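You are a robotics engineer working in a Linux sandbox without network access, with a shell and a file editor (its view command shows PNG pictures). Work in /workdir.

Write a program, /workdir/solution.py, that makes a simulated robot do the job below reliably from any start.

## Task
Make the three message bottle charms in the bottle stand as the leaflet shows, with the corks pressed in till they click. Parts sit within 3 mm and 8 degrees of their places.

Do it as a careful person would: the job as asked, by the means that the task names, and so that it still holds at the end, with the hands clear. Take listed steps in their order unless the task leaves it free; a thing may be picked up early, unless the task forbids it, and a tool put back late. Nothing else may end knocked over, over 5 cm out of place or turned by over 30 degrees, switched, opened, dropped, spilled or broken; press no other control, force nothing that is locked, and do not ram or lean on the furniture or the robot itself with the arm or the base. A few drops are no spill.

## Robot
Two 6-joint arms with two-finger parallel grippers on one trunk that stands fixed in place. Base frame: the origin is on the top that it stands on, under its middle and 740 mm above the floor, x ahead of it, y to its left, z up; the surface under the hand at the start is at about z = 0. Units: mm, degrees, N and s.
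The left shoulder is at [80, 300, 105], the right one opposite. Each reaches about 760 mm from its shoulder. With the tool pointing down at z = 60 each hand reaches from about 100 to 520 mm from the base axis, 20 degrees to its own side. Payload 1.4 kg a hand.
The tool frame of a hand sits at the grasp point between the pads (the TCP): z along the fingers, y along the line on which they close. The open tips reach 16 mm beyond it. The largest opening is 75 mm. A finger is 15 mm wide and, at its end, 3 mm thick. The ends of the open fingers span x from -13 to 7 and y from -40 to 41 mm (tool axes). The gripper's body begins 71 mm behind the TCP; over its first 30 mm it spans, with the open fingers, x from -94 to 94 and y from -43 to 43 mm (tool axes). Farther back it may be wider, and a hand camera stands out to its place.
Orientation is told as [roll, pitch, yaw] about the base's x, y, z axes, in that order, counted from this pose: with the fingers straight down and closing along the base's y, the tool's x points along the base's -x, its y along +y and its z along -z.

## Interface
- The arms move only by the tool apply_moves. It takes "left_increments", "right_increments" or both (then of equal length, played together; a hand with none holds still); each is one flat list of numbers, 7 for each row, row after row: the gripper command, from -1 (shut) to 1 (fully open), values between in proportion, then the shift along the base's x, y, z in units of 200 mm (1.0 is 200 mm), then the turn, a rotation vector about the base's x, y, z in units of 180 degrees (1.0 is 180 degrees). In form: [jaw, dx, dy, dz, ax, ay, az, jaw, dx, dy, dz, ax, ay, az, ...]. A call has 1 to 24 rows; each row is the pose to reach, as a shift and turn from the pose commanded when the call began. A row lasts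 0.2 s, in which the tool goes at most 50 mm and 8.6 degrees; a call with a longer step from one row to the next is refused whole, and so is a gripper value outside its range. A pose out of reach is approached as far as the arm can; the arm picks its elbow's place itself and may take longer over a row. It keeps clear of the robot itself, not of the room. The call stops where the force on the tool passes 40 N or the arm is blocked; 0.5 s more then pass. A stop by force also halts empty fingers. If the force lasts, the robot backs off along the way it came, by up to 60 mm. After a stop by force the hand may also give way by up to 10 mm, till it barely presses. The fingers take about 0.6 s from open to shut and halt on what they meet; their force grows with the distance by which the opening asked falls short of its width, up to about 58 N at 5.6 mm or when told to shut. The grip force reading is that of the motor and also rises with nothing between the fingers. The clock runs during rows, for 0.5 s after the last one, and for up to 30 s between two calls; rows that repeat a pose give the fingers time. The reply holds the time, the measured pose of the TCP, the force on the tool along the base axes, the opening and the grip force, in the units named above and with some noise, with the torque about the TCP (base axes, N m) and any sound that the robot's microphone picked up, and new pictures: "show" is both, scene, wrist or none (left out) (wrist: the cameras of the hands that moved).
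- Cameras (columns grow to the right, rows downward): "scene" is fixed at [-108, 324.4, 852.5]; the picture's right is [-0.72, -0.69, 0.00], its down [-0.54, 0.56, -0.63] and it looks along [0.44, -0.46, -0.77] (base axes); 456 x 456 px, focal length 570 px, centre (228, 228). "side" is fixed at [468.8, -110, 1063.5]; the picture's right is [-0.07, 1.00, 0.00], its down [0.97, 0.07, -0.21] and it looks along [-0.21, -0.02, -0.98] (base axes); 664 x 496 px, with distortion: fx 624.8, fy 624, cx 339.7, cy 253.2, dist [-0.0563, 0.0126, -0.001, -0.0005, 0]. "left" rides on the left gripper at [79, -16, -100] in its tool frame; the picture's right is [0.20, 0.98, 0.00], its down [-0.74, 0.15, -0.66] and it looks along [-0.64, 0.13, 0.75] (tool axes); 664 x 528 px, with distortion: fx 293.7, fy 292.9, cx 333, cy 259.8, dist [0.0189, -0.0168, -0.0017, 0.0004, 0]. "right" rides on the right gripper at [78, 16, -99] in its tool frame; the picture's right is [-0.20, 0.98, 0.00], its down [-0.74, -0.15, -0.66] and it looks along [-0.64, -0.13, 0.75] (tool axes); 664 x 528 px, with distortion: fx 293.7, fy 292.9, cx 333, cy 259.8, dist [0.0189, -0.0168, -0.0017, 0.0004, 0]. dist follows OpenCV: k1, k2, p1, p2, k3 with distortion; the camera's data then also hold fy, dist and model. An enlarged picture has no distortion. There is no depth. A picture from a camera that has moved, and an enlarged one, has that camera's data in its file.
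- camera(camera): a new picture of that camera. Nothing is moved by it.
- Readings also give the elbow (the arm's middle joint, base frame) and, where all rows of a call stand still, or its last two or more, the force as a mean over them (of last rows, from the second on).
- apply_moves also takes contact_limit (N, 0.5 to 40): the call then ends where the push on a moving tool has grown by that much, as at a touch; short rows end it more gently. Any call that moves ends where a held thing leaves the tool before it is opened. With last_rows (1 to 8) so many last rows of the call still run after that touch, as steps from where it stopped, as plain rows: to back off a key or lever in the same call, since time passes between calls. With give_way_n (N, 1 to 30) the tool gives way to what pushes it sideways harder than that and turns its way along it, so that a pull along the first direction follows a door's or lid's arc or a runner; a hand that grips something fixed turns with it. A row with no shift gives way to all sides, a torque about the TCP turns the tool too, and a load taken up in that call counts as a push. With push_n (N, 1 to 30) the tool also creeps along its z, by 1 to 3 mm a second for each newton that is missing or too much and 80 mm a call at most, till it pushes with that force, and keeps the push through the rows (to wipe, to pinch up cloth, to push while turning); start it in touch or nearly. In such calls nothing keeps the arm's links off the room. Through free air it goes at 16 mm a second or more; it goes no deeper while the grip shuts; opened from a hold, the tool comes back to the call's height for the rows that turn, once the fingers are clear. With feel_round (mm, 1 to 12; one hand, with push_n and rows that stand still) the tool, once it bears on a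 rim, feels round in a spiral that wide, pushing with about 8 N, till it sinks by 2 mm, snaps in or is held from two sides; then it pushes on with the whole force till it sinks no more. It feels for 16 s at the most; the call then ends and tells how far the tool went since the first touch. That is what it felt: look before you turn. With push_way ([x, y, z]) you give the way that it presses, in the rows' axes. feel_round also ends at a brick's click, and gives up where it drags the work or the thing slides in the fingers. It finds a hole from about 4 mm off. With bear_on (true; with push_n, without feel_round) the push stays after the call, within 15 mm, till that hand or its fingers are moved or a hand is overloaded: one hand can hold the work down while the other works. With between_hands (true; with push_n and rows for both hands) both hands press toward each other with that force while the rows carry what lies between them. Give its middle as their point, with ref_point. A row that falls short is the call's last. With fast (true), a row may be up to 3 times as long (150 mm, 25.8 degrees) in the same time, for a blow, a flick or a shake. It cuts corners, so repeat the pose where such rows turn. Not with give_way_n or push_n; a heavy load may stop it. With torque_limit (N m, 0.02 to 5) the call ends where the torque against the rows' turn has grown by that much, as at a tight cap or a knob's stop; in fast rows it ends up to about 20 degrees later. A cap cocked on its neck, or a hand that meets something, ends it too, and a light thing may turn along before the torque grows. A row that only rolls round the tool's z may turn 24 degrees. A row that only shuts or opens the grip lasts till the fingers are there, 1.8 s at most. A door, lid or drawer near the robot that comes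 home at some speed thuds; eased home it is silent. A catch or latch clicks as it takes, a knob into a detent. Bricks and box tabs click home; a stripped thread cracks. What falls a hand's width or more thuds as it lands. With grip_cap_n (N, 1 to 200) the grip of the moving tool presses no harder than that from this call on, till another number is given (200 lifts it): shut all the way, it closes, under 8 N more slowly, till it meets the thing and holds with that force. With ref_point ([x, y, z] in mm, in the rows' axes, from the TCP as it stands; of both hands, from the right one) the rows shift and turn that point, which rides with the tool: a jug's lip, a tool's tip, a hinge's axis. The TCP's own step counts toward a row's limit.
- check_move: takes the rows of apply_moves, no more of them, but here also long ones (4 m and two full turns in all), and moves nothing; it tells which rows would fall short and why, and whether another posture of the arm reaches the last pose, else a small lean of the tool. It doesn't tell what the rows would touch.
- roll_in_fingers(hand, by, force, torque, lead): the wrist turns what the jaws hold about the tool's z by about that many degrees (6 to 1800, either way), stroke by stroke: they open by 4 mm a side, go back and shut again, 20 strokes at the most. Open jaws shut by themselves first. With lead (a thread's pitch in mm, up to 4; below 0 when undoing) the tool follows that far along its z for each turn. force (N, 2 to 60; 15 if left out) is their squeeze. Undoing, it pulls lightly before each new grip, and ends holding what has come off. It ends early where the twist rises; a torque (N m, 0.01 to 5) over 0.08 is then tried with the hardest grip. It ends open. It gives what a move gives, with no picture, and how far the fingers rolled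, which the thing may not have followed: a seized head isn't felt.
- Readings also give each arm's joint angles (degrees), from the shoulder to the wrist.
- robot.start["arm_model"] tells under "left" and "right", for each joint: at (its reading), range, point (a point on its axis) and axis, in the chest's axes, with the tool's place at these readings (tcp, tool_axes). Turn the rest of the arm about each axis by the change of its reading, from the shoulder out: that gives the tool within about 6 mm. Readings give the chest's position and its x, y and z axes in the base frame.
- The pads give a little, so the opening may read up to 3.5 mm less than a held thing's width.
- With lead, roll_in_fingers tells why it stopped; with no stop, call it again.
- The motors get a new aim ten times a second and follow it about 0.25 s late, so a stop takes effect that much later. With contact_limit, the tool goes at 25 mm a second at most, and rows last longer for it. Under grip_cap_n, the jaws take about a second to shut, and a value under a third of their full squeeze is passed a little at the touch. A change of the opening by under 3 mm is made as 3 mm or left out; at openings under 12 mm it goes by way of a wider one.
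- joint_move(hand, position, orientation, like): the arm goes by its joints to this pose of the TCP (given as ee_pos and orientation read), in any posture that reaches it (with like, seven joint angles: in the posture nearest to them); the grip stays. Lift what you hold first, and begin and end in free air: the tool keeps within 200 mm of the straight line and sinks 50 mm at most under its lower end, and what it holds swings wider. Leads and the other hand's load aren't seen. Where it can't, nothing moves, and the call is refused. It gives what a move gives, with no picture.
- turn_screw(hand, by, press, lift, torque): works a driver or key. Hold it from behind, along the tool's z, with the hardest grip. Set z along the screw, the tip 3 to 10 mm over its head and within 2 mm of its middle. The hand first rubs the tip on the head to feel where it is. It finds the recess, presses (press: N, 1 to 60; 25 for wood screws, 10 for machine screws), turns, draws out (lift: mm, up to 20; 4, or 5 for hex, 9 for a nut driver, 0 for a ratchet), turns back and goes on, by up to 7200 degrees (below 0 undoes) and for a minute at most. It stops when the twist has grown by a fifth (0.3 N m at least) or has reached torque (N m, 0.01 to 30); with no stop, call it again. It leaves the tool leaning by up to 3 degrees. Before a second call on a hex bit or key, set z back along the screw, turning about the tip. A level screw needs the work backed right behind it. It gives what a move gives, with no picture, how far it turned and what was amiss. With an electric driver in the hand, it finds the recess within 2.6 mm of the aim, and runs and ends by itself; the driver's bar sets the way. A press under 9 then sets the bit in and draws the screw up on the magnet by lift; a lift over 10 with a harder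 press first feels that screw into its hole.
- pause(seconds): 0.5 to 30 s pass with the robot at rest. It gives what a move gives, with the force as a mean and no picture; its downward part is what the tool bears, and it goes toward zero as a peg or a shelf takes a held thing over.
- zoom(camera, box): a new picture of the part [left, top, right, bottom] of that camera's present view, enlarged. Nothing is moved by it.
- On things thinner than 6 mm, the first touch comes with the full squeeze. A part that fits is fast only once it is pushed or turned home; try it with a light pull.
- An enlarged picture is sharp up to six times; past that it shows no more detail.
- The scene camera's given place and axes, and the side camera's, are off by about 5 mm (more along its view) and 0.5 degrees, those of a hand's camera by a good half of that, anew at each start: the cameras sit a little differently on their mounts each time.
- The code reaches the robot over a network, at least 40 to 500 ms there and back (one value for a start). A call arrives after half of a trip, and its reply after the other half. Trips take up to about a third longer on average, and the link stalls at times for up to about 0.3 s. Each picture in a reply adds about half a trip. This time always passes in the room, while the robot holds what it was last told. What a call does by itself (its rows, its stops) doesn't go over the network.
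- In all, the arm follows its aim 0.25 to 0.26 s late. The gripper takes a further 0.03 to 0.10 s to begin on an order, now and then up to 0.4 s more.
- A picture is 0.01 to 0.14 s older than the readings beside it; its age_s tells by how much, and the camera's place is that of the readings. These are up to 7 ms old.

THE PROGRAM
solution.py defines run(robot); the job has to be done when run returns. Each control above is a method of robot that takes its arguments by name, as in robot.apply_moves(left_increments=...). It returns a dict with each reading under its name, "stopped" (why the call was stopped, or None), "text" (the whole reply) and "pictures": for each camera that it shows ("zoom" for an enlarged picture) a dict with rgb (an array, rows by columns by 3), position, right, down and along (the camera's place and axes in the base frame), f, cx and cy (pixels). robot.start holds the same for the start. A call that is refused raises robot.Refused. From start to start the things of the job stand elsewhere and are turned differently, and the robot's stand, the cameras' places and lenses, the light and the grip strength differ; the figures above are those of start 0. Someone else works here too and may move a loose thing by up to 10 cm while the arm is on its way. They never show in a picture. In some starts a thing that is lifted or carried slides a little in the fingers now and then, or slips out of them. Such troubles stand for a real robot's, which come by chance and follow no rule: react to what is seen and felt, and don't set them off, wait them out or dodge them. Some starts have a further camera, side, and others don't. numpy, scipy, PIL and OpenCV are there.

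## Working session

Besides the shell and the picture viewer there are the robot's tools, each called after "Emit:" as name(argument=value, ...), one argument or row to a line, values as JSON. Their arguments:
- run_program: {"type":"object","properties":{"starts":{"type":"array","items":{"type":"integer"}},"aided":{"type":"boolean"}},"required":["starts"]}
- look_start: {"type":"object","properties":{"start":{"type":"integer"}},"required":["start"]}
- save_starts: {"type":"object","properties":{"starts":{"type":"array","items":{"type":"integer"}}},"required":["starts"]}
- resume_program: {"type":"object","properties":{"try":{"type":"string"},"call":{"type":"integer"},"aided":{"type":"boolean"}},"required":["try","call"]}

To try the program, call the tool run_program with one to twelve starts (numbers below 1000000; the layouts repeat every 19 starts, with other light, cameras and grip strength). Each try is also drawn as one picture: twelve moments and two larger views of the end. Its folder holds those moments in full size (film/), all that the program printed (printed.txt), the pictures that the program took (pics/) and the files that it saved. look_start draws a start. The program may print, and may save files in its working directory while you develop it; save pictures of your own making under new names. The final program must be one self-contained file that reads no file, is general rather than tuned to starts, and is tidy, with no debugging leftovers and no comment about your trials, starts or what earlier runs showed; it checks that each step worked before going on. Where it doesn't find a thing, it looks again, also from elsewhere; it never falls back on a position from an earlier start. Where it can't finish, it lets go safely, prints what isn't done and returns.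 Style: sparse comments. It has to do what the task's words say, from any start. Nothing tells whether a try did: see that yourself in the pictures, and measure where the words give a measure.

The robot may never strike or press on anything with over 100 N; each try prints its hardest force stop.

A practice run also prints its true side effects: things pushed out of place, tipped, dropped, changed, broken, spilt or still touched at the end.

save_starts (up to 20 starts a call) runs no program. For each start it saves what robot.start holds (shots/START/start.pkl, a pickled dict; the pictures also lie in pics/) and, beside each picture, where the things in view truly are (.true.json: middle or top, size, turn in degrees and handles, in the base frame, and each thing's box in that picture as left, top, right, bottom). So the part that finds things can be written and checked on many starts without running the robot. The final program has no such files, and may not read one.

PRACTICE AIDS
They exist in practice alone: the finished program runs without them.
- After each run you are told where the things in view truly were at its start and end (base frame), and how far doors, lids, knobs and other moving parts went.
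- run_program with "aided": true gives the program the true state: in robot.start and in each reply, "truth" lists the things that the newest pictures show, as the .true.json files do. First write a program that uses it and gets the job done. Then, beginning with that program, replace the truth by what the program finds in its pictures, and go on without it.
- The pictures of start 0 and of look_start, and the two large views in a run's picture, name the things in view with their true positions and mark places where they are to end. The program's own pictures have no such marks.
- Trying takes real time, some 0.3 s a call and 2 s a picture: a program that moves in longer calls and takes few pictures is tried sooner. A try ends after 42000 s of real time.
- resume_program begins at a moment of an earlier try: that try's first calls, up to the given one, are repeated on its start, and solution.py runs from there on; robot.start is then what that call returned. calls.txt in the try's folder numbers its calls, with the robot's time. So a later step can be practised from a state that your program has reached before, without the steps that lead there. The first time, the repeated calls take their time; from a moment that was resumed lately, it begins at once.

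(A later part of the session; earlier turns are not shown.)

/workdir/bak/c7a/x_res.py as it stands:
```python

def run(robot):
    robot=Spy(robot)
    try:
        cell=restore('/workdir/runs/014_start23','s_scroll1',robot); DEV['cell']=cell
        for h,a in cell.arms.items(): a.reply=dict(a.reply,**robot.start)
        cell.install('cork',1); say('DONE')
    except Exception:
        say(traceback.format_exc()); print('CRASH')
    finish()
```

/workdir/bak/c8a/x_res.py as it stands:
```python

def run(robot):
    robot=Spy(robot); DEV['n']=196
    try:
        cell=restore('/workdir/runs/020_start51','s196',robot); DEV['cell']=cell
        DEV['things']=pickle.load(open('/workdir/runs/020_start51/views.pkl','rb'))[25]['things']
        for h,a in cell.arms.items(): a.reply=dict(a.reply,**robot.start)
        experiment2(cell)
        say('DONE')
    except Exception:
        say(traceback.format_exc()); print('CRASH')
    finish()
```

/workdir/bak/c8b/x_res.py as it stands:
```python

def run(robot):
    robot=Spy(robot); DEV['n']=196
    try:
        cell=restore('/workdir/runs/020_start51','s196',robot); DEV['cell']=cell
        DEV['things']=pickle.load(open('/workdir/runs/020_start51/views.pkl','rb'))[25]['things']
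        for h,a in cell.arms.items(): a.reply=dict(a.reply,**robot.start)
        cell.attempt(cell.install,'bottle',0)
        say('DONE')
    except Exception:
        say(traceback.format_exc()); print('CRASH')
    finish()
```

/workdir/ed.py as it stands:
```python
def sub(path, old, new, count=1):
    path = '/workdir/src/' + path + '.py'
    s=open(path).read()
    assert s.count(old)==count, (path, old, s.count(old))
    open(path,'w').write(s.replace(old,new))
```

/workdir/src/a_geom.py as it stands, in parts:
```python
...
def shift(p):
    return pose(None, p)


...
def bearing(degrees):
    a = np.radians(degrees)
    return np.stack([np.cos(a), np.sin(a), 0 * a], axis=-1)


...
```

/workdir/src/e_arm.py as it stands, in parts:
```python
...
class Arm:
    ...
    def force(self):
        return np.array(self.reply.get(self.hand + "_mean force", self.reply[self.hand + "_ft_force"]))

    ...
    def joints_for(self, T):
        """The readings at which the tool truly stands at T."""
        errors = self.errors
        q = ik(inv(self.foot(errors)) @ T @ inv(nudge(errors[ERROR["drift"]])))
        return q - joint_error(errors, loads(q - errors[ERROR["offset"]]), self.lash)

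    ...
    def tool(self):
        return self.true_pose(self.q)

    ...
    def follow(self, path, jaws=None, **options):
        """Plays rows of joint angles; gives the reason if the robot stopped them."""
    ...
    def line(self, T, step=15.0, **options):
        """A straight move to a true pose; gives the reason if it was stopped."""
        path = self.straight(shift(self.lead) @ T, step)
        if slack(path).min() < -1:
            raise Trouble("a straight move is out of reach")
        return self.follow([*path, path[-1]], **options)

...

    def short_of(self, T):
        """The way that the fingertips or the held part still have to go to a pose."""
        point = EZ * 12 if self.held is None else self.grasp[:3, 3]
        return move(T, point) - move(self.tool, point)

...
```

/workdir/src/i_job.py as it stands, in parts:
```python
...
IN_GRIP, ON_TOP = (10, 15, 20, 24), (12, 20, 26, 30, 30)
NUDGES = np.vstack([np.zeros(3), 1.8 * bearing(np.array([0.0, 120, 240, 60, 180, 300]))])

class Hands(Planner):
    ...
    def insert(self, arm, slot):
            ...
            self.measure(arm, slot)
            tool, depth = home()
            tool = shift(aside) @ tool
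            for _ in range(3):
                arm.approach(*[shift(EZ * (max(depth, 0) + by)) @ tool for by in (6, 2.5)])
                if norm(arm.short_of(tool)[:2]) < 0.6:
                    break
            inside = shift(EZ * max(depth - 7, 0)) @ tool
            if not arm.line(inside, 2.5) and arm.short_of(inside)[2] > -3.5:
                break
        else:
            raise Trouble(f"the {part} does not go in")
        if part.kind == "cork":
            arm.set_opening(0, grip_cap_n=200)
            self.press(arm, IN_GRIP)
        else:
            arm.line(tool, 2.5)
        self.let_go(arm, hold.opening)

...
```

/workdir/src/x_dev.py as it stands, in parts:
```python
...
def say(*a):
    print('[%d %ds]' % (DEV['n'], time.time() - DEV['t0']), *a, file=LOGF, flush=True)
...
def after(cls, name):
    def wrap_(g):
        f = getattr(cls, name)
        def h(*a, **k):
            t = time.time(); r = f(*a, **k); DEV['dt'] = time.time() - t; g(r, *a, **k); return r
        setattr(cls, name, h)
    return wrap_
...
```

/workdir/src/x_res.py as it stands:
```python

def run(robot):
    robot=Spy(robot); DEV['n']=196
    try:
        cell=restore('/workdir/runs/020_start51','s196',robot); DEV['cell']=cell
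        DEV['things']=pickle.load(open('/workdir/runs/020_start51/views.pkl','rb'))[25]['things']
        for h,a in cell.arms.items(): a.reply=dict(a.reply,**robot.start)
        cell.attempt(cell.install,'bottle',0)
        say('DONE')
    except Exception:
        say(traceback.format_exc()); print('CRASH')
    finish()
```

```bash
cd /workdir && sed -n 1,60p src/c_room.py; cat lg.sh; ./lg.sh 027_start68 138 200 'xxx' 190
```

```text
# ---------------------------------------------------------------- boards and stand

# In their own frames x runs along the rows of holes. A rack is (y, half length, half width, top, holes, radius).
BOARD, FELT, FELT_Z = (120, 130, 8), (115, 125), 8.45
STAND_TOP, STAND_FLOOR, HOLES = 22.0, 12.0, (-56, 0, 56)
RACKS = {
    "bottle board": [(60, 84, 25, 20, HOLES, 10.9), (-50, 84, 25, 18, HOLES, 8.0)],
    "scroll board": [(60, 100, 20, 18, (-75, -25, 25, 75), 6.9)],
    "stand": [(0, 84, 25, STAND_TOP, HOLES, 10.5)],
}
BRIGHTER, LESS_BLUE = np.array([1.0, 0, 0]), np.array([1.0, 0, -1])


def fixture_edges(name, eye):
    """Points on a fixture's edges, their directions, outward normals and the outward change of colour."""
    rows = []

    def box(y, a, b, z, change, wanted=lambda n, facing: True):
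        for n, half, length in ((EX, a, b), (-EX, a, b), (EY, b, a), (-EY, b, a)):
            middle, along = n * half + (0, y, z), np.cross(EZ, n)
            if wanted(n, unit(eye - middle) @ n):
                t = np.arange(2.5 - length, length - 2, 4.0)[:, None]
                rows.append((middle + t * along, along, n, change))

    for y, a, b, top, holes, radius in RACKS[name]:
        box(y, a - 0.15, b - 0.12, top, -BRIGHTER)
        n = bearing(np.arange(0, 360, 22.5))
        rows += [(n * radius + (x, y, top), np.cross(EZ, n), n, BRIGHTER) for x in holes]
    if name == "stand":
        box(0, 84, 25, 6, -BRIGHTER, lambda n, facing: facing > 0.25)
        box(0, 84, 30, 6, BRIGHTER, lambda n, facing: n[1] and -0.15 < facing < 0)
    else:
        box(0, *FELT, FELT_Z, LESS_BLUE)
    return [np.concatenate([np.broadcast_to(row[k], row[0].shape) for row in rows]) for k in range(4)]


def fixture_boxes(name):
    """Solid boxes standing on the table, as (y, half length, half width, top)."""
    return [rack[:4] for rack in RACKS[name]] + [(0, 84, 30, 6) if name == "stand" else (0, *BOARD)]


def match_edges(view, name, place, reach, T):
    """Pairs the fixture's edges with steps of colour up to reach pixels away."""
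    own, along, out, change = fixture_edges(name, move(inv(place), T[:3, 3]))
    pts = move(place, own)
    uv, n = image_normals(view, pts, along @ place[:3, :3].T, out @ place[:3, :3].T, T)
    steps = np.arange(-reach - 1.5, reach + 1.6, 0.5)
    line = uv[:, None] + n[:, None] * steps[:, None]
    colour = (sample(view.rgb, line) * change[:, None]).sum(-1)
    rise = (colour[:, 4:] - colour[:, :-4]) * view.sees(line[:, 2:-2])
    offset, height = peak(rise * (1 - 0.3 * (steps[2:-2] / (reach + 1)) ** 2), steps[2:-2])
    shown = view.sees(uv) & (norm(pts - T[:3, 3]) < 520) & (unit(pts - T[:3, 3])[:, 2] < -0.25)
    found = shown & (height > 0.045 * sample(view.rgb[..., 0], uv).clip(70))
    return own[found], n[found], (uv + n * offset[:, None])[found], int(shown.sum())


def felt_score(view, name, place, cameras):
    """For each camera pose, how well the outline of a board's felt agrees with the picture."""
#!/bin/bash
# lg.sh run from to [grep -v pattern]: log lines between two call numbers
awk -v a=$2 -v b=$3 '{n=substr($1,2)+0; if (n>=a && n<=b) print}' /workdir/runs/$1/log.txt | grep -v -E "${4:-zzzz}" | sed -E 's/ [0-9]+s\]/]/; s/\[ +/[/g; s/ +/ /g; s/\. / /g; s/\.\]/]/g' | cut -c1-${5:-170}
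[138] line right left [0.53 -0.12 -0.05] 0.61 F [-1 1.5 -1 ] w 18.6
[139] line right left [-0.06 -0.25 -0.34] 0.27 F [1.3 0.3 0.5] w 18.6
[140] look v61 right [-51 -8 41 66 -25 65] ['sc', 'st'] inno [0.75 0.14]
[141] gauge f32 bottle [258.1 -351.9 61.7] [0.01 0.02 1 ] q0.71 at [-9.3 -0.4 24.1] ax [0.52 -0 -0.85] err [-2.8 -3.8 -0.3] tilt 1/7
[142] line right left [-0.58 0.43 0.12] 0.62 F [0.2 -0.2 0.6] w 18.6
[143] line right left [0.17 -0.62 -0.08] 0.57 F [0.6 -0.4 0.2] w 18.6
[144] line right left [-0.72 1.08 -2.49] 0.63 F [0.2 0.1 -1.6] w 18.6
[145] line right left [-0.32 0.23 0.97] 0.58 F [-0.6 0.2 -0.5] w 18.6
[146] line right left [1.07 -0.75 6.5 ] 0.49 F [0 -1.5 4.5] w 18.6
[147] line right left [1.08 -0.06 -1.08] 0.48 F [-0.6 -0.9 -0.6] w 18.6
[148] line right left [1.07 -1.13 2.19] 0.39 F [1.1 -0.3 0.7] w 18.6
[149] look v63 right [-51 -7 40 66 -26 65] ['sc', 'st'] inno [0.8 0.13]
[150] gauge f33 bottle [259.5 -352.5 64 ] [-0 -0.01 1 ] q0.71 at [-9 -0.3 24.2] ax [0.51 -0 -0.86] err [-2.5 -3.4 0 ] tilt 0/8
[151] line right left [0.5 -0.4 0.84] 0.28 F [-0.7 -0.5 0.5] w 18.6
[152] line right left [0.38 0.35 0.52] 0.26 F [0.2 -1.5 1.6] w 18.6
[153] line right left [-0.04 0.36 6.4 ] 0.68 F [-1.6 -2 4.9] w 18.6
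[154] line right left [-0.4 1.93 -1.47] 0.44 F [1.5 -3 -0.6] w 18.6
[155] line right left [0.71 -0.92 2.19] 0.44 F [0 -0.7 1.4] w 18.6
[156] look v65 right [-51 -8 40 66 -26 65] ['sc', 'st'] inno [0.51 0.11]
[157] gauge f34 bottle [259 -352.2 64 ] [0 0.01 1 ] q0.72 at [-9.3 -0.4 24.1] ax [0.52 -0 -0.85] err [-1.9 -3.1 -0 ] tilt 1/8
[158] line right left [-0.37 0.28 -0.75] 0.24 F [1.3 -0.7 -0.1] w 18.6
[159] line right left [-0.14 0.08 0.25] 0.23 F [-0.3 0.3 0.3] w 18.6
[160] line right left [0.01 0.1 5.95] 0.49 F [-1.3 -0.4 5.8] w 18.6
[161] line right left [-0.31 0.79 -1.66] 0.44 F [0.3 0.3 -1 ] w 18.6
[162] line right left [0.32 -0.8 1.86] 0.38 F [-0.2 1 0.2] w 18.6
[163] look v67 right [-52 -8 40 66 -26 64] ['sc', 'st'] inno [0.56 0.07]
[164] gauge f35 bottle [258.7 -352.2 63.9] [-0 0 1] q0.72 at [-9.3 -0.3 24 ] ax [0.52 -0 -0.85] err [-2.2 -3.1 -0.1] tilt 0/8
[165] line right left [0.74 0.23 0.11] 0.32 F [0.8 0.3 -0.2] w 18.6
[166] line right left [0.29 0.73 0.43] 0.23 F [-0.3 -0.1 0.7] w 18.6
[167] line right left [-0.82 0.37 -2.28] 0.27 F [0.5 -0.2 -1.7] w 18.6
[168] line right left [0.11 -0.01 0.74] 0.34 F [-0.7 -0.4 -0.3] w 18.6
[169] line right left [0.33 -0.96 6.18] 0.50 F [-0.2 -0.4 4.9] w 18.6
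[170] line right left [-0.66 -0.15 -0.46] 0.42 F [0.1 -0.2 -1.7] w 18.6
[171] line right left [0.3 -0.51 1.55] 0.46 F [-0.9 0.5 -0.5] w 18.6
[172] look v69 right [-52 -8 41 66 -26 64] ['sc', 'st'] inno [0.81 0.11]
[173] gauge f36 bottle [258.7 -352.2 63.4] [-0.01 0 1 ] q0.72 at [-9.4 -0.4 24 ] ax [0.52 -0 -0.85] err [-2.3 -3.2 -0.6] tilt 0/8
[174] line right left [-0.13 -0.73 0 ] 0.44 F [-1.2 -0.4 0.6] w 18.6
[175] line right left [-0.49 -0.5 0.09] 0.44 F [-0.9 -0.6 0.7] w 18.6
[176] line right left [-0.44 1.21 -2.34] 0.45 F [-0.4 -0.4 -0.6] w 18.6
[177] line right left [-0.09 0.05 0.54] 0.32 F [-0.5 1.4 -0.1] w 18.6
[178] line right left [0.97 -1.24 6.22] 0.59 F [0.7 -1.9 4.1] w 18.6
[179] line right left [0.27 0.6 -0.29] 0.56 F [0.7 -0.2 -1.2] w 18.6
[180] line right left [0.33 -0.53 1.75] 0.34 F [1 0.7 0.4] w 18.6
[181] look v71 right [-52 -7 40 66 -26 64] ['sc', 'st'] inno [0.7 0.11]
[182] gauge f37 bottle [259.1 -350.9 63.7] [-0 -0 1] q0.73 at [-9.3 -0.3 24 ] ax [0.52 -0 -0.85] err [-1.7 -2.8 -0.3] tilt 0/8
[183] line right left [0.24 -0.73 0.54] 0.26 F [0.8 0.6 -0.3] w 18.6
[184] line right left [-0.15 -0.13 0.5 ] 0.33 F [0.3 0.4 0.8] w 18.6
[185] line right left [0.37 -0.46 5.75] 0.50 F [-0.6 -2.5 6 ] w 18.6
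[186] line right left [-0.62 0.58 -2.46] 0.51 F [-1.1 -0.3 -0.2] w 18.6
[187] line right left [0.58 -1.51 1.45] 0.42 F [-0.6 -0.8 -0.1] w 18.6
[188] look v73 right [-52 -7 40 66 -26 64] ['sc', 'st'] inno [1.07 0.17]
[189] gauge f38 bottle [258.8 -353.4 63.4] [-0 0 1] q0.73 at [-9.4 -0.4 23.9] ax [0.53 -0 -0.85] err [-2.1 -3.3 -0.6] tilt 0/8
[190] line right left [-0.57 -0.06 0.83] 0.39 F [-1.3 -0.4 0.6] w 18.6
[191] line right left [-0.51 0.04 -0.66] 0.47 F [0.1 0.2 0.3] w 18.6
[192] line right left [0.09 -0.28 5.71] 0.63 F [-2.2 -1.8 5.5] w 18.6
[192] TROUBLE install bottle 2 the bottle does not go in
[194] look v75 right [-36 14 16 72 -25 57] ['st'] inno [0.97 0.07]
[195] gauge f39 bottle [330.8 -352.8 71.7] [-0.01 -0.02 1 ] q0.66 at [-8.9 -0.3 24.3] ax [0.5 -0 -0.86] err [-0.3 -3.1 -1.3] tilt 2/8
[196] line right left [0.7 -0.83 1.31] 0.32 F [0.6 -0.6 0.6] w 18.6
[197] line right left [0.28 -0.17 0.31] 0.35 F [-0.5 0 1.2] w 18.6
[198] line right left [-0.58 0.33 0.16] 0.30 F [-1.5 -0.1 0 ] w 18.6
[199] line right left [0.39 -0.01 0.13] 0.36 F [-0.2 -0.4 0.8] w 18.6
[200] jaw 35.5 {} 35.4 0.0
```

```bash
cd /workdir && cat src/x_dev.py | head -130; cat res.sh
```

```text
import pickle, time, traceback
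np.set_printoptions(precision=2, suppress=True, linewidth=200)
DEV = dict(views=[], robot=None, n=0, k=-1, things=[], fits=[], t0=time.time())
LOGF = open('log.txt', 'w')
def say(*a):
    print('[%d %ds]' % (DEV['n'], time.time() - DEV['t0']), *a, file=LOGF, flush=True)
def note_truth(truth):
    if isinstance(truth, dict): truth = truth.get('things') or sum([v.get('things', v) if isinstance(v, dict) else v for v in truth.values()], [])
    DEV['truth'] = truth
    for t in truth:
        many = t['name'] in ('charm bottle', 'cork stopper')
        DEV['things'] = [o for o in DEV['things'] if o['name'] != t['name'] or (many and norm(np.subtract(o['centre'], t['centre'])) > 15)] + [t]
class Spy:
    def __init__(s, robot):
        s._r = robot; s.start = robot.start; s.Refused = robot.Refused
        if robot.start.get('truth'): note_truth(robot.start['truth'])
    def __getattr__(s, name):
        f = getattr(s._r, name)
        def call(**kw):
            r = f(**kw); DEV['n'] += 1
            if r.get('pictures'): DEV['pic'] = list(r['pictures'].values())[0]; DEV['k'] += len(r['pictures'])
            if r.get('truth'): note_truth(r['truth'])
            if r.get('stopped'): say('STOP', r['stopped'])
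            for l in r['text'].split('\n'):
                if l.split(':')[0].split('_')[0] not in ('clock', 'left', 'right', 'chest position', 'chest axes') and name not in ('camera', 'zoom') and l.strip() and 'joints allow' not in l: say('TEXT', l[:300])
            return r
        return call
def keep(view, arm, tag):
    view.k = len(DEV['views'])
    DEV['views'].append(dict(n=DEV['n'], k=DEV['k'], things=list(DEV['things']), leaflet=DEV.get('leaflet'), tag=tag, hand=arm.hand, pic={k: v for k, v in DEV['pic'].items() if k != 'rgb'}, T=view.T.copy(), lens=arm.lens,
        opening=arm.opening, places=arm.estimate.places(), truth=DEV.get('truth'), q=arm.q.copy(), tool=arm.tool, gains=view.gains, grasp=arm.grasp.copy() if arm.held else None))
def after(cls, name):
    def wrap_(g):
        f = getattr(cls, name)
        def h(*a, **k):
            t = time.time(); r = f(*a, **k); DEV['dt'] = time.time() - t; g(r, *a, **k); return r
        setattr(cls, name, h)
    return wrap_
_look = Cell.look
def look(self, arm):
    before = arm.tool @ arm.lens; DEV['leaflet'] = self.leaflet; DEV['cell'] = self
    v = _look(self, arm); keep(v, arm, 'wide')
    say('look', 'v%d' % v.k, arm.hand, arm.q.round(), [m[:2] for m in v.matched], 'inno', np.array(gap(before, v.T)))
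    return v
Cell.look = look
@after(Arm, 'enlarge')
def _(v, self, *a, **k): keep(v, self, 'zoom')
def true_of(part, T):
    cell = DEV['cell']; word = {'cork': 'stopper'}.get(part.kind, part.kind)
    ts = [t for t in DEV.get('truth') or [] if t['name'].endswith(word) and t['name'].startswith(part.colour or '')]
    if not ts: return ''
    G = gauge(cell); t = min(ts, key=lambda t: norm(move(G, t['centre']) - T[:3, 3]))
    return 'err %s tilt %.0f/%s' % ((T[:3, 3] - move(G, t['centre'])).round(1), angle(T[:3, 2], EZ), t['tilt'])
def gauge(cell):
    A = []; B = []
    for t in DEV['things']:
        for n in RACKS:
            if n.split()[0] in t['name'] and n.split()[-1] in t['name'] and (n == 'stand') == ('stand' in t['name']):
                A.append(t['centre'][:2]); B.append(cell.estimate[n][:2])
    if not A: return np.eye(4)
    A, B = np.array(A), np.array(B); a, b = A - A.mean(0), B - B.mean(0)
    th = np.degrees(np.arctan2((a[:, 0] * b[:, 1] - a[:, 1] * b[:, 0]).sum(), (a * b).sum()))
    return flat(*B.mean(0), th) @ flat(*-A.mean(0), 0)
def fitted(tag, part, view, T, text):
    DEV['fits'].append(dict(tag=tag, kind=part.kind, colour=part.colour, view=view.k, T=T.copy(), text=text, n=DEV['n']))
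    say(tag, 'f%d' % (len(DEV['fits']) - 1), part, T[:3, 3].round(1), T[:3, 2].round(2), text, true_of(part, T))
@after(Part, 'plausible')
def _(r, part, view, T, quality): fitted('seen' if r else 'NOT', part, view, T, 'q%.2f c%.2f m%.3f k%.1f' % (quality, *part.colouring(view, T), part.marks(view, T)))
@after(Watch, 'follow_up')
def _(r, self, part, view, *a, **k): fitted('follow' if r else 'NOFOLLOW', part, view, part.T, '')
@after(Watch, 'gauge')
def _(r, self, arm, view): fitted('gauge', arm.held, view, arm.held.T, 'q%.2f at %s ax %s' % (r, arm.grasp[:3, 3].round(1), arm.grasp[:3, 2].round(2)))
@after(Watch, 'seat')
def _(r, self, part): say('   seated', part.place.round(1), true_of(part, part.T))
@after(Arm, 'line')
def _(r, arm, T, step=15.0, **k): say('  line', arm.hand, 'left', (arm.tool[:3, 3] - T[:3, 3]).round(2), '%.2f' % gap(arm.tool, T)[1], 'F', arm.force.round(1), 'w', arm.opening)
@after(Arm, 'set_opening')
def _(r, arm, mm, *a, **k): say('  jaw', mm, k, arm.opening, arm.reply[arm.hand + '_grasp_force'])
@after(Part, 'eyelet')
def _(r, part, view): say('  eyelet', heading(r[0][:3, 0]).round(1), '%.2f' % r[1])
@after(Arm, 'push')
def _(r, arm, n): say('  push', n, 'F', arm.force.round(1), 'z %.1f' % arm.tool[2, 3], 'snapped' if arm.snapped else '')
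@after(Arm, 'ease_off')
def _(r, arm): say('  eased', 'F', arm.force.round(1), 'z %.1f' % arm.tool[2, 3])
_check = Arm.check_command
def check_command(arm):
    d = arm.command[:3, 3] - read_pose(arm.reply, arm.hand)[:3, 3]
    if norm(d) > 4 or arm.crept: say('  command off', d.round(1))
    _check(arm)
Arm.check_command = check_command
@after(Job, 'peer')
def _(v, self, slot): say('PEER', slot, 'v%d' % v.k, 'slant %.0f' % angle(v.eye - self.mouth('bottle', slot), EZ), sorted(k for k, s in self.installed if s == slot))
def attempt(self, step, *a):
    name = step.__name__ + ' ' + ' '.join(str(getattr(x, 'hand', x)) for x in a)
    try:
        self.free_hands()
        if step.__name__ in ('install', 'align'): snapshot(self, 's%d' % DEV['n']); say('BEGIN', name, 'clock', max(arm.reply['clock'] for arm in self.arms.values()))
        step(*a)
    except Trouble as e:
        say('TROUBLE', name, e); snapshot(self, 't%d' % DEV['n']); DEV['troubles'] = DEV.get('troubles', 0) + 1
        if DEV['troubles'] < 7: print('T%d' % DEV['n'], name, e)
        if DEV['troubles'] > 12: finish(); raise SystemExit
    except Exception:
        say('CRASH', traceback.format_exc()); print('CRASH', name)
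        DEV['crashes'] = DEV.get('crashes', 0) + 1
        if DEV['crashes'] > 2: finish(); raise SystemExit
    if step.__name__ == 'install': finish()
Job.attempt = attempt
_plan = Planner.plan
def plan(self, part, slot):
    t = time.time(); p = _plan(self, part, slot)
    if True:
        if p is None: say('PLAN', part, 'NONE'); snapshot(self, 'noplan%d' % DEV['n'])
        else:
            g = inv(p.pick.tool) @ part.T
            say('PLAN', part, part.place.round(), part.axis.round(2), p.arm.hand, 'home' if p.target is None else 'up' if p.target.poses[0][2, 2] > .9 else 'relay', 'cost %.0f' % p.cost, 'at', g[:3, 3].round(1), 'lean %.0f' % np.degrees(np.arctan2(-g[0, 2], -g[2, 2])), 'open', p.pick.opening, 'fab %.0f' % p.pick.fabric, '%.0fs' % (time.time() - t))
    return p
Planner.plan = plan
@after(Hands, 'lift')
def _(r, self, arm, part, hold):
    if hold.fabric < 44: say('LIFT', 'alone' if r else 'CAUGHT'); print('fabric', round(hold.fabric), r)
def snapshot(cell, name):
    parts = [dict(p.__dict__, view=p.view.k if p.view is not None else None) for p in cell.parts]
    pickle.dump(dict(parts=parts, x=cell.estimate.x, P=cell.estimate.P, leaflet=cell.leaflet, pro=cell.cloth.pro.astype(np.int16), con=cell.cloth.con.astype(np.int16), n=DEV['n'], aligned=cell.aligned, tried=cell.tried, last_seen=cell.last_seen, held={h: cell.parts.index(a.held) if a.held in cell.parts else None for h, a in cell.arms.items()},
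        arms={h: {k: v for k, v in a.__dict__.items() if k not in ('robot', 'estimate', 'held', 'reply')} for h, a in cell.arms.items()}), open(name + '.pkl', 'wb'))
def finish():
    pickle.dump(DEV['views'], open('views.pkl', 'wb')); pickle.dump(DEV['fits'], open('fits.pkl', 'wb'))
#!/bin/bash
# res.sh run snapshot "python statement on cell"
cat > /workdir/src/x_res.py <<F

def run(robot):
    robot=Spy(robot); DEV['n']=${2:1}
    try:
        cell=restore('/workdir/runs/$1','$2',robot); DEV['cell']=cell
        DEV['things']=pickle.load(open('/workdir/runs/$1/views.pkl','rb'))[25]['things']
        for h,a in cell.arms.items(): a.reply=dict(a.reply,**robot.start)
        $3
        say('DONE')
    except Exception:
        say(traceback.format_exc()); print('CRASH')
    finish()
F
cd /workdir; ./build.sh x_dev x_restore $4 x_res
```

```bash
cd /workdir && python3 - <<'E'
from ed import sub
sub('e_arm', '''    def short_of(self, T):''', '''    def wiggle(self, T):
        """Circles round a pose that the tool presses toward, so that a part that has caught on a rim slips in."""
        circles = np.repeat([1.5, 2.5, 0], [8, 8, 2])[:, None] * bearing(np.arange(18) * 45.0)
        return self.follow(self.joints_for(shift(self.lead + circles) @ T))

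    def short_of(self, T):''')
sub('i_job', '''            if not arm.line(inside, 2.5) and arm.short_of(inside)[2] > -3.5:
                break
''', '''            stopped = arm.line(inside, 2.5)
            if not stopped and arm.short_of(inside)[2] < -2.6:
                stopped = arm.wiggle(inside)
            if not stopped and arm.short_of(inside)[2] > -3.2:
                break
''')
sub('i_job', "1.8 * bearing(np.array([0.0, 120, 240, 60, 180, 300]))", "1.5 * bearing(np.array([0.0, 120, 240]))")
s=open('src/x_dev.py').read()
s=s.replace("@after(Arm, 'set_opening')", """@after(Arm, 'wiggle')
def _(r, arm, T): say('  WIGGLE', arm.hand, 'left', (arm.tool[:3, 3] - T[:3, 3]).round(2), 'F', arm.force.round(1))
@after(Arm, 'set_opening')""")
open('src/x_dev.py','w').write(s)
E
grep -n "BEGIN install bottle" runs/027_start68/log.txt runs/027_start74/log.txt runs/027_start64/log.txt runs/027_start75/log.txt; cat src/x_restore.py
```

```text
runs/027_start68/log.txt:48:[57 203s] BEGIN install bottle 0 clock 132.1
runs/027_start68/log.txt:77:[87 261s] BEGIN install bottle 1 clock 182.8
runs/027_start68/log.txt:107:[119 327s] BEGIN install bottle 2 clock 241.6
runs/027_start68/log.txt:192:[203 485s] BEGIN install bottle 2 clock 365.6
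runs/027_start74/log.txt:48:[54 205s] BEGIN install bottle 0 clock 111.1
runs/027_start74/log.txt:134:[141 353s] BEGIN install bottle 1 clock 217.6
runs/027_start74/log.txt:199:[208 469s] BEGIN install bottle 2 clock 317.9
runs/027_start74/log.txt:229:[237 513s] BEGIN install bottle 0 clock 358.3
runs/027_start64/log.txt:59:[66 218s] BEGIN install bottle 0 clock 111.4
runs/027_start64/log.txt:147:[157 356s] BEGIN install bottle 1 clock 210.2
runs/027_start64/log.txt:219:[231 463s] BEGIN install bottle 2 clock 297.5
runs/027_start75/log.txt:68:[82 283s] BEGIN install bottle 0 clock 147.9
runs/027_start75/log.txt:101:[117 347s] BEGIN install bottle 1 clock 193.0
runs/027_start75/log.txt:157:[174 431s] BEGIN install bottle 2 clock 259.5
runs/027_start75/log.txt:197:[212 495s] BEGIN install bottle 2 clock 317.9

def restore(folder, name, robot=None):
    import pickle, glob, os
    S = pickle.load(open(f'{folder}/{name}.pkl', 'rb'))
    V = pickle.load(open(f'{folder}/views.pkl', 'rb'))
    files = [f for f in sorted(glob.glob(f'{folder}/pics/*.png')) if not os.path.basename(f).startswith('000')]
    def view(k):
        if k is None: return None
        d = V[k]; v = View(dict(d['pic'], rgb=cv2.imread(files[d['k']])[..., ::-1])); v.T = d['T']; v.gains = np.float32(d['gains']); v.k = k
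        for s in fingers(d['opening']) + BODY: v.hide(move(v.T @ inv(d['lens']), s), 1)
        return v
    class R: start = pickle.load(open('/workdir/shots/1/start.pkl', 'rb'))
    cell = Job(R); cell.robot = robot
    cell.estimate.x, cell.estimate.P, cell.estimate.known = S['x'], S['P'], set(RACKS)
    cell.leaflet = S['leaflet']; cell.cloth.pro, cell.cloth.con = S['pro'].astype(float), S['con'].astype(float)
    for d in S['parts']:
        p = Part(d['kind'], d['colour'], d['T']); p.__dict__.update(d); p.view = view(d['view']); cell.parts.append(p)
        if p.home is not None: cell.installed[p.kind, p.home] = p
    for h, a in cell.arms.items():
        a.__dict__.update(S['arms'][h]); a.robot = robot
        a.reply = dict(R.start, **{h + '_gripper_width': (a.jaw + 1) * 37.5})
        if S.get('held', {}).get(h) is not None: a.held = cell.parts[S['held'][h]]
    cell.tried = S.get('tried', []); cell.n = S['n']; cell.aligned = S.get('aligned', set()); cell.last_seen = S.get('last_seen', {})
    return cell
```

```bash
cd /workdir && ./res.sh 027_start68 s119 "cell.attempt(cell.install,'bottle',2)" && tail -14 solution.py
```

```text
    cell.tried = S.get('tried', []); cell.n = S['n']; cell.aligned = S.get('aligned', set()); cell.last_seen = S.get('last_seen', {})
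    return cell

def run(robot):
    robot=Spy(robot); DEV['n']=119
    try:
        cell=restore('/workdir/runs/027_start68','s119',robot); DEV['cell']=cell
        DEV['things']=pickle.load(open('/workdir/runs/027_start68/views.pkl','rb'))[25]['things']
        for h,a in cell.arms.items(): a.reply=dict(a.reply,**robot.start)
        cell.attempt(cell.install,'bottle',2)
        say('DONE')
    except Exception:
        say(traceback.format_exc()); print('CRASH')
    finish()
```

Emit:
resume_program(
  try="027_start68",
  call=119,
  aided=true,
)

```text
start 68: the program ran to its end; ended at 292 s after 30 calls; force stops 0; side effects: none; picture: runs/028_start68/film.png
truly, at the start (base frame, mm): charm bottle middle [296.0, -5.0, 37.0], turned 36.0 degrees; pink glass pearl middle [444.0, -646.0, 7.0], turned 110.0 degrees; blue paper scroll middle [410.0, -665.0, 23.0], turned -50.0 degrees; charm bottle middle [306.0, 77.0, 37.0], turned 47.0 degrees; yellow glass pearl middle [305.0, -559.0, 15.0], turned 144.0 degrees; green paper scroll middle [450.0, -518.0, 15.0], turned 24.0 degrees; charm bottle middle [383.0, 91.0, 29.0], turned 73.0 degrees; teal glass pearl middle [338.0, -583.0, 15.0], turned -23.0 degrees; red paper scroll middle [383.0, -434.0, 23.0], turned -78.0 degrees; cork stopper middle [368.0, -151.0, 18.0], turned -15.0 degrees; cork stopper middle [458.0, -146.0, 11.0], turned -27.0 degrees; cork stopper middle [255.0, -143.0, 18.0], turned 89.0 degrees; floral fabric middle [337.0, 230.0, 24.0], its own corners [[270.0, 320.0, 5.0], [211.0, 224.0, 0.0], [350.0, 141.0, 26.0], [460.0, 143.0, 1.0]], 23% lying open; black glass pearl middle [257.0, -527.0, 18.0], turned -90.0 degrees; scroll board middle [307.0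, -552.0, 9.0], turned -90.0 degrees; purple paper scroll middle [367.0, -577.0, 23.0], turned -90.0 degrees
truly, at the end (base frame, mm): charm bottle middle [267.0, -241.0, 41.0], turned -3.0 degrees; pink glass pearl middle [444.0, -646.0, 7.0], turned 110.0 degrees; blue paper scroll middle [410.0, -665.0, 23.0], turned -50.0 degrees; charm bottle middle [267.0, -297.0, 41.0], turned -18.0 degrees; green paper scroll middle [450.0, -518.0, 15.0], turned 24.0 degrees; charm bottle middle [267.0, -353.0, 41.0], turned 49.0 degrees; teal glass pearl middle [338.0, -583.0, 15.0], turned -23.0 degrees; red paper scroll middle [383.0, -434.0, 23.0], turned -78.0 degrees; cork stopper middle [368.0, -151.0, 18.0], turned -15.0 degrees; cork stopper middle [458.0, -146.0, 11.0], turned -27.0 degrees; cork stopper middle [255.0, -143.0, 18.0], turned 89.0 degrees; bottle stand middle [267.0, -297.0, 11.0], turned -90.0 degrees; black glass pearl middle [257.0, -527.0, 18.0], turned -90.0 degrees; scroll board middle [307.0, -552.0, 9.0], turned -90.0 degrees; purple paper scroll middle [367.0, -577.0, 23.0], turned -90.0 degrees; bottle charm leaflet middle [580.0, -315.0, 133.0], turned -89.0 degrees
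fabric 27 True
```

```bash
cd /workdir && ./lg.sh 028_start68 136 200 'xxx' 190
```

```text
[136] gauge f2 bottle [259.2 -350.6 82.3] [-0 -0 1] q0.55 at [-2.8 -0.2 26.2] ax [0.17 -0.01 -0.99] err [-0.7 0.5 0.3] tilt 0/0
[137] line right left [0.35 0.69 0.83] 0.27 F [-3.5 1.6 -0.6] w 18.6
[138] line right left [0.48 -0.11 0.84] 0.22 F [-0.7 0.1 0.4] w 18.6
[139] look v7 right [-32 -7 31 68 -5 56] ['sc', 'st'] inno [0.82 0.11]
[140] gauge f3 bottle [258.3 -351.8 62.6] [-0 0 1] q0.55 at [-2.7 -0.2 26.2] ax [0.17 -0 -0.99] err [-0.5 0.3 0.6] tilt 0/0
[141] line right left [-0.26 -0.2 -0.76] 0.10 F [0.3 0 -0.7] w 18.6
[142] line right left [-0.15 -0.19 0.93] 0.13 F [-1 0.3 1.6] w 18.6
[143] line right left [-0.29 0.08 0.57] 0.11 F [0.2 -0.6 0.9] w 18.6
[144] line right left [-0.28 -0.1 0.63] 0.21 F [0 0.1 1.4] w 18.6
[145] jaw 35.5 {} 35.7 0.0
[148] look v9 right [-47 -2 18 81 -12 41] ['sc', 'st'] inno [0.52 0.24]
[149] PEER 2 v10 slant 1 []
[149] follow f4 bottle [258.1 -351.1 40.7] [0 -0 1] err [0.1 -0.1 -0.3] tilt 0/0
[149] seated [258.1 -351.2 41 ] err [0.1 -0.2 -0 ] tilt 0/0
[149] DONE
```

```bash
cd /workdir && ./lg.sh 027_start68 119 141 'xxx' 190; cat big.py | head -40; python3 big.py 027_start68 30 31 32 33
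```

```text
[119] PEER 1 v53 slant 0 []
[119] follow f28 bottle [257.8 -295.2 40.8] [0 0 1] err [0.2 0 -0.2] tilt 0/0
[119] seated [257.9 -295.2 41 ] err [0.3 0 -0 ] tilt 0/0
[119] BEGIN install bottle 2 clock 241.6
[121] look v54 right [47 16 0 45 5 87] ['bo', 'st'] inno [1.2 0.17]
[122] seen f29 bottle [371.2 89.8 32 ] [-0.01 0.12 0.99] q0.74 c0.23 m0.016 k1.0 err [-1.1 -3.4 3 ] tilt 7/0
[122] seated [372.6 90 30 ] err [0.4 -3.2 1 ] tilt 7/0
[122] PLAN bottle [373 90 30] [-0.01 0.12 0.99] right home cost 19 at [-9.5 -0 24.5] lean -30 open 33.5 fab 26 0s
[123] jaw 33.5 {} 33.0 0.0
[125] look v56 right [40 46 -38 73 -21 105] ['bo'] inno [1.64 0.13]
[126] follow f30 bottle [373 89.8 29.7] [-0.01 0.12 0.99] err [0.7 -3.3 0.7] tilt 7/0
[126] seated [373 89.8 29.8] err [0.7 -3.3 0.8] tilt 7/0
[127] line right left [0.03 -0.53 -2.7 ] 0.38 F [2.8 1.6 0 ] w 33.0
[128] line right left [0.79 0.66 1 ] 0.28 F [2.8 1.1 0.2] w 33.0
[129] line right left [-0.07 -0.36 -1.53] 0.38 F [1.8 1.4 0.6] w 33.0
[130] line right left [0.49 0.35 1.67] 0.16 F [1.5 1.2 0.4] w 33.0
[131] line right left [0.28 -0.05 0.01] 0.28 F [2.2 1.6 0.3] w 33.0
[132] jaw 0 {'grip_cap_n': 35} 18.6 31.6
[134] look v58 right [40 44 -34 71 -21 108] ['bo'] inno [0.77 0.09]
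[134] LIFT alone
[136] look v59 right [-50 -9 36 71 -24 66] ['sc', 'st'] inno [1.33 0.33]
[137] gauge f31 bottle [257.7 -350.8 81.4] [0.02 0 1 ] q0.70 at [-8.8 -0.4 24.4] ax [0.51 -0 -0.86] err [-2.2 -2.7 -0.6] tilt 1/7
[138] line right left [0.53 -0.12 -0.05] 0.61 F [-1 1.5 -1 ] w 18.6
[139] line right left [-0.06 -0.25 -0.34] 0.27 F [1.3 0.3 0.5] w 18.6
[140] look v61 right [-51 -8 41 66 -25 65] ['sc', 'st'] inno [0.75 0.14]
[141] gauge f32 bottle [258.1 -351.9 61.7] [0.01 0.02 1 ] q0.71 at [-9.3 -0.4 24.1] ax [0.52 -0 -0.85] err [-2.8 -3.8 -0.3] tilt 1/7
# big.py run fit... : larger drawings of fits
from dev import *
run=sys.argv[1]; V=load(run); F=pickle.load(open(f'runs/{run}/fits.pkl','rb')); ims=[]
for i in map(int,sys.argv[2:]):
    f=F[i]; p=Part(f['kind'],f['colour'],f['T']); ims.append(label(draw(view_of(V[f['view']]),p,f['T'],400,half=p.reach*0.8+6),f"f{i} {f['tag']} {p.look}",f['text'][:48]))
mont(ims,min(len(ims),4),'v/a.png')
```

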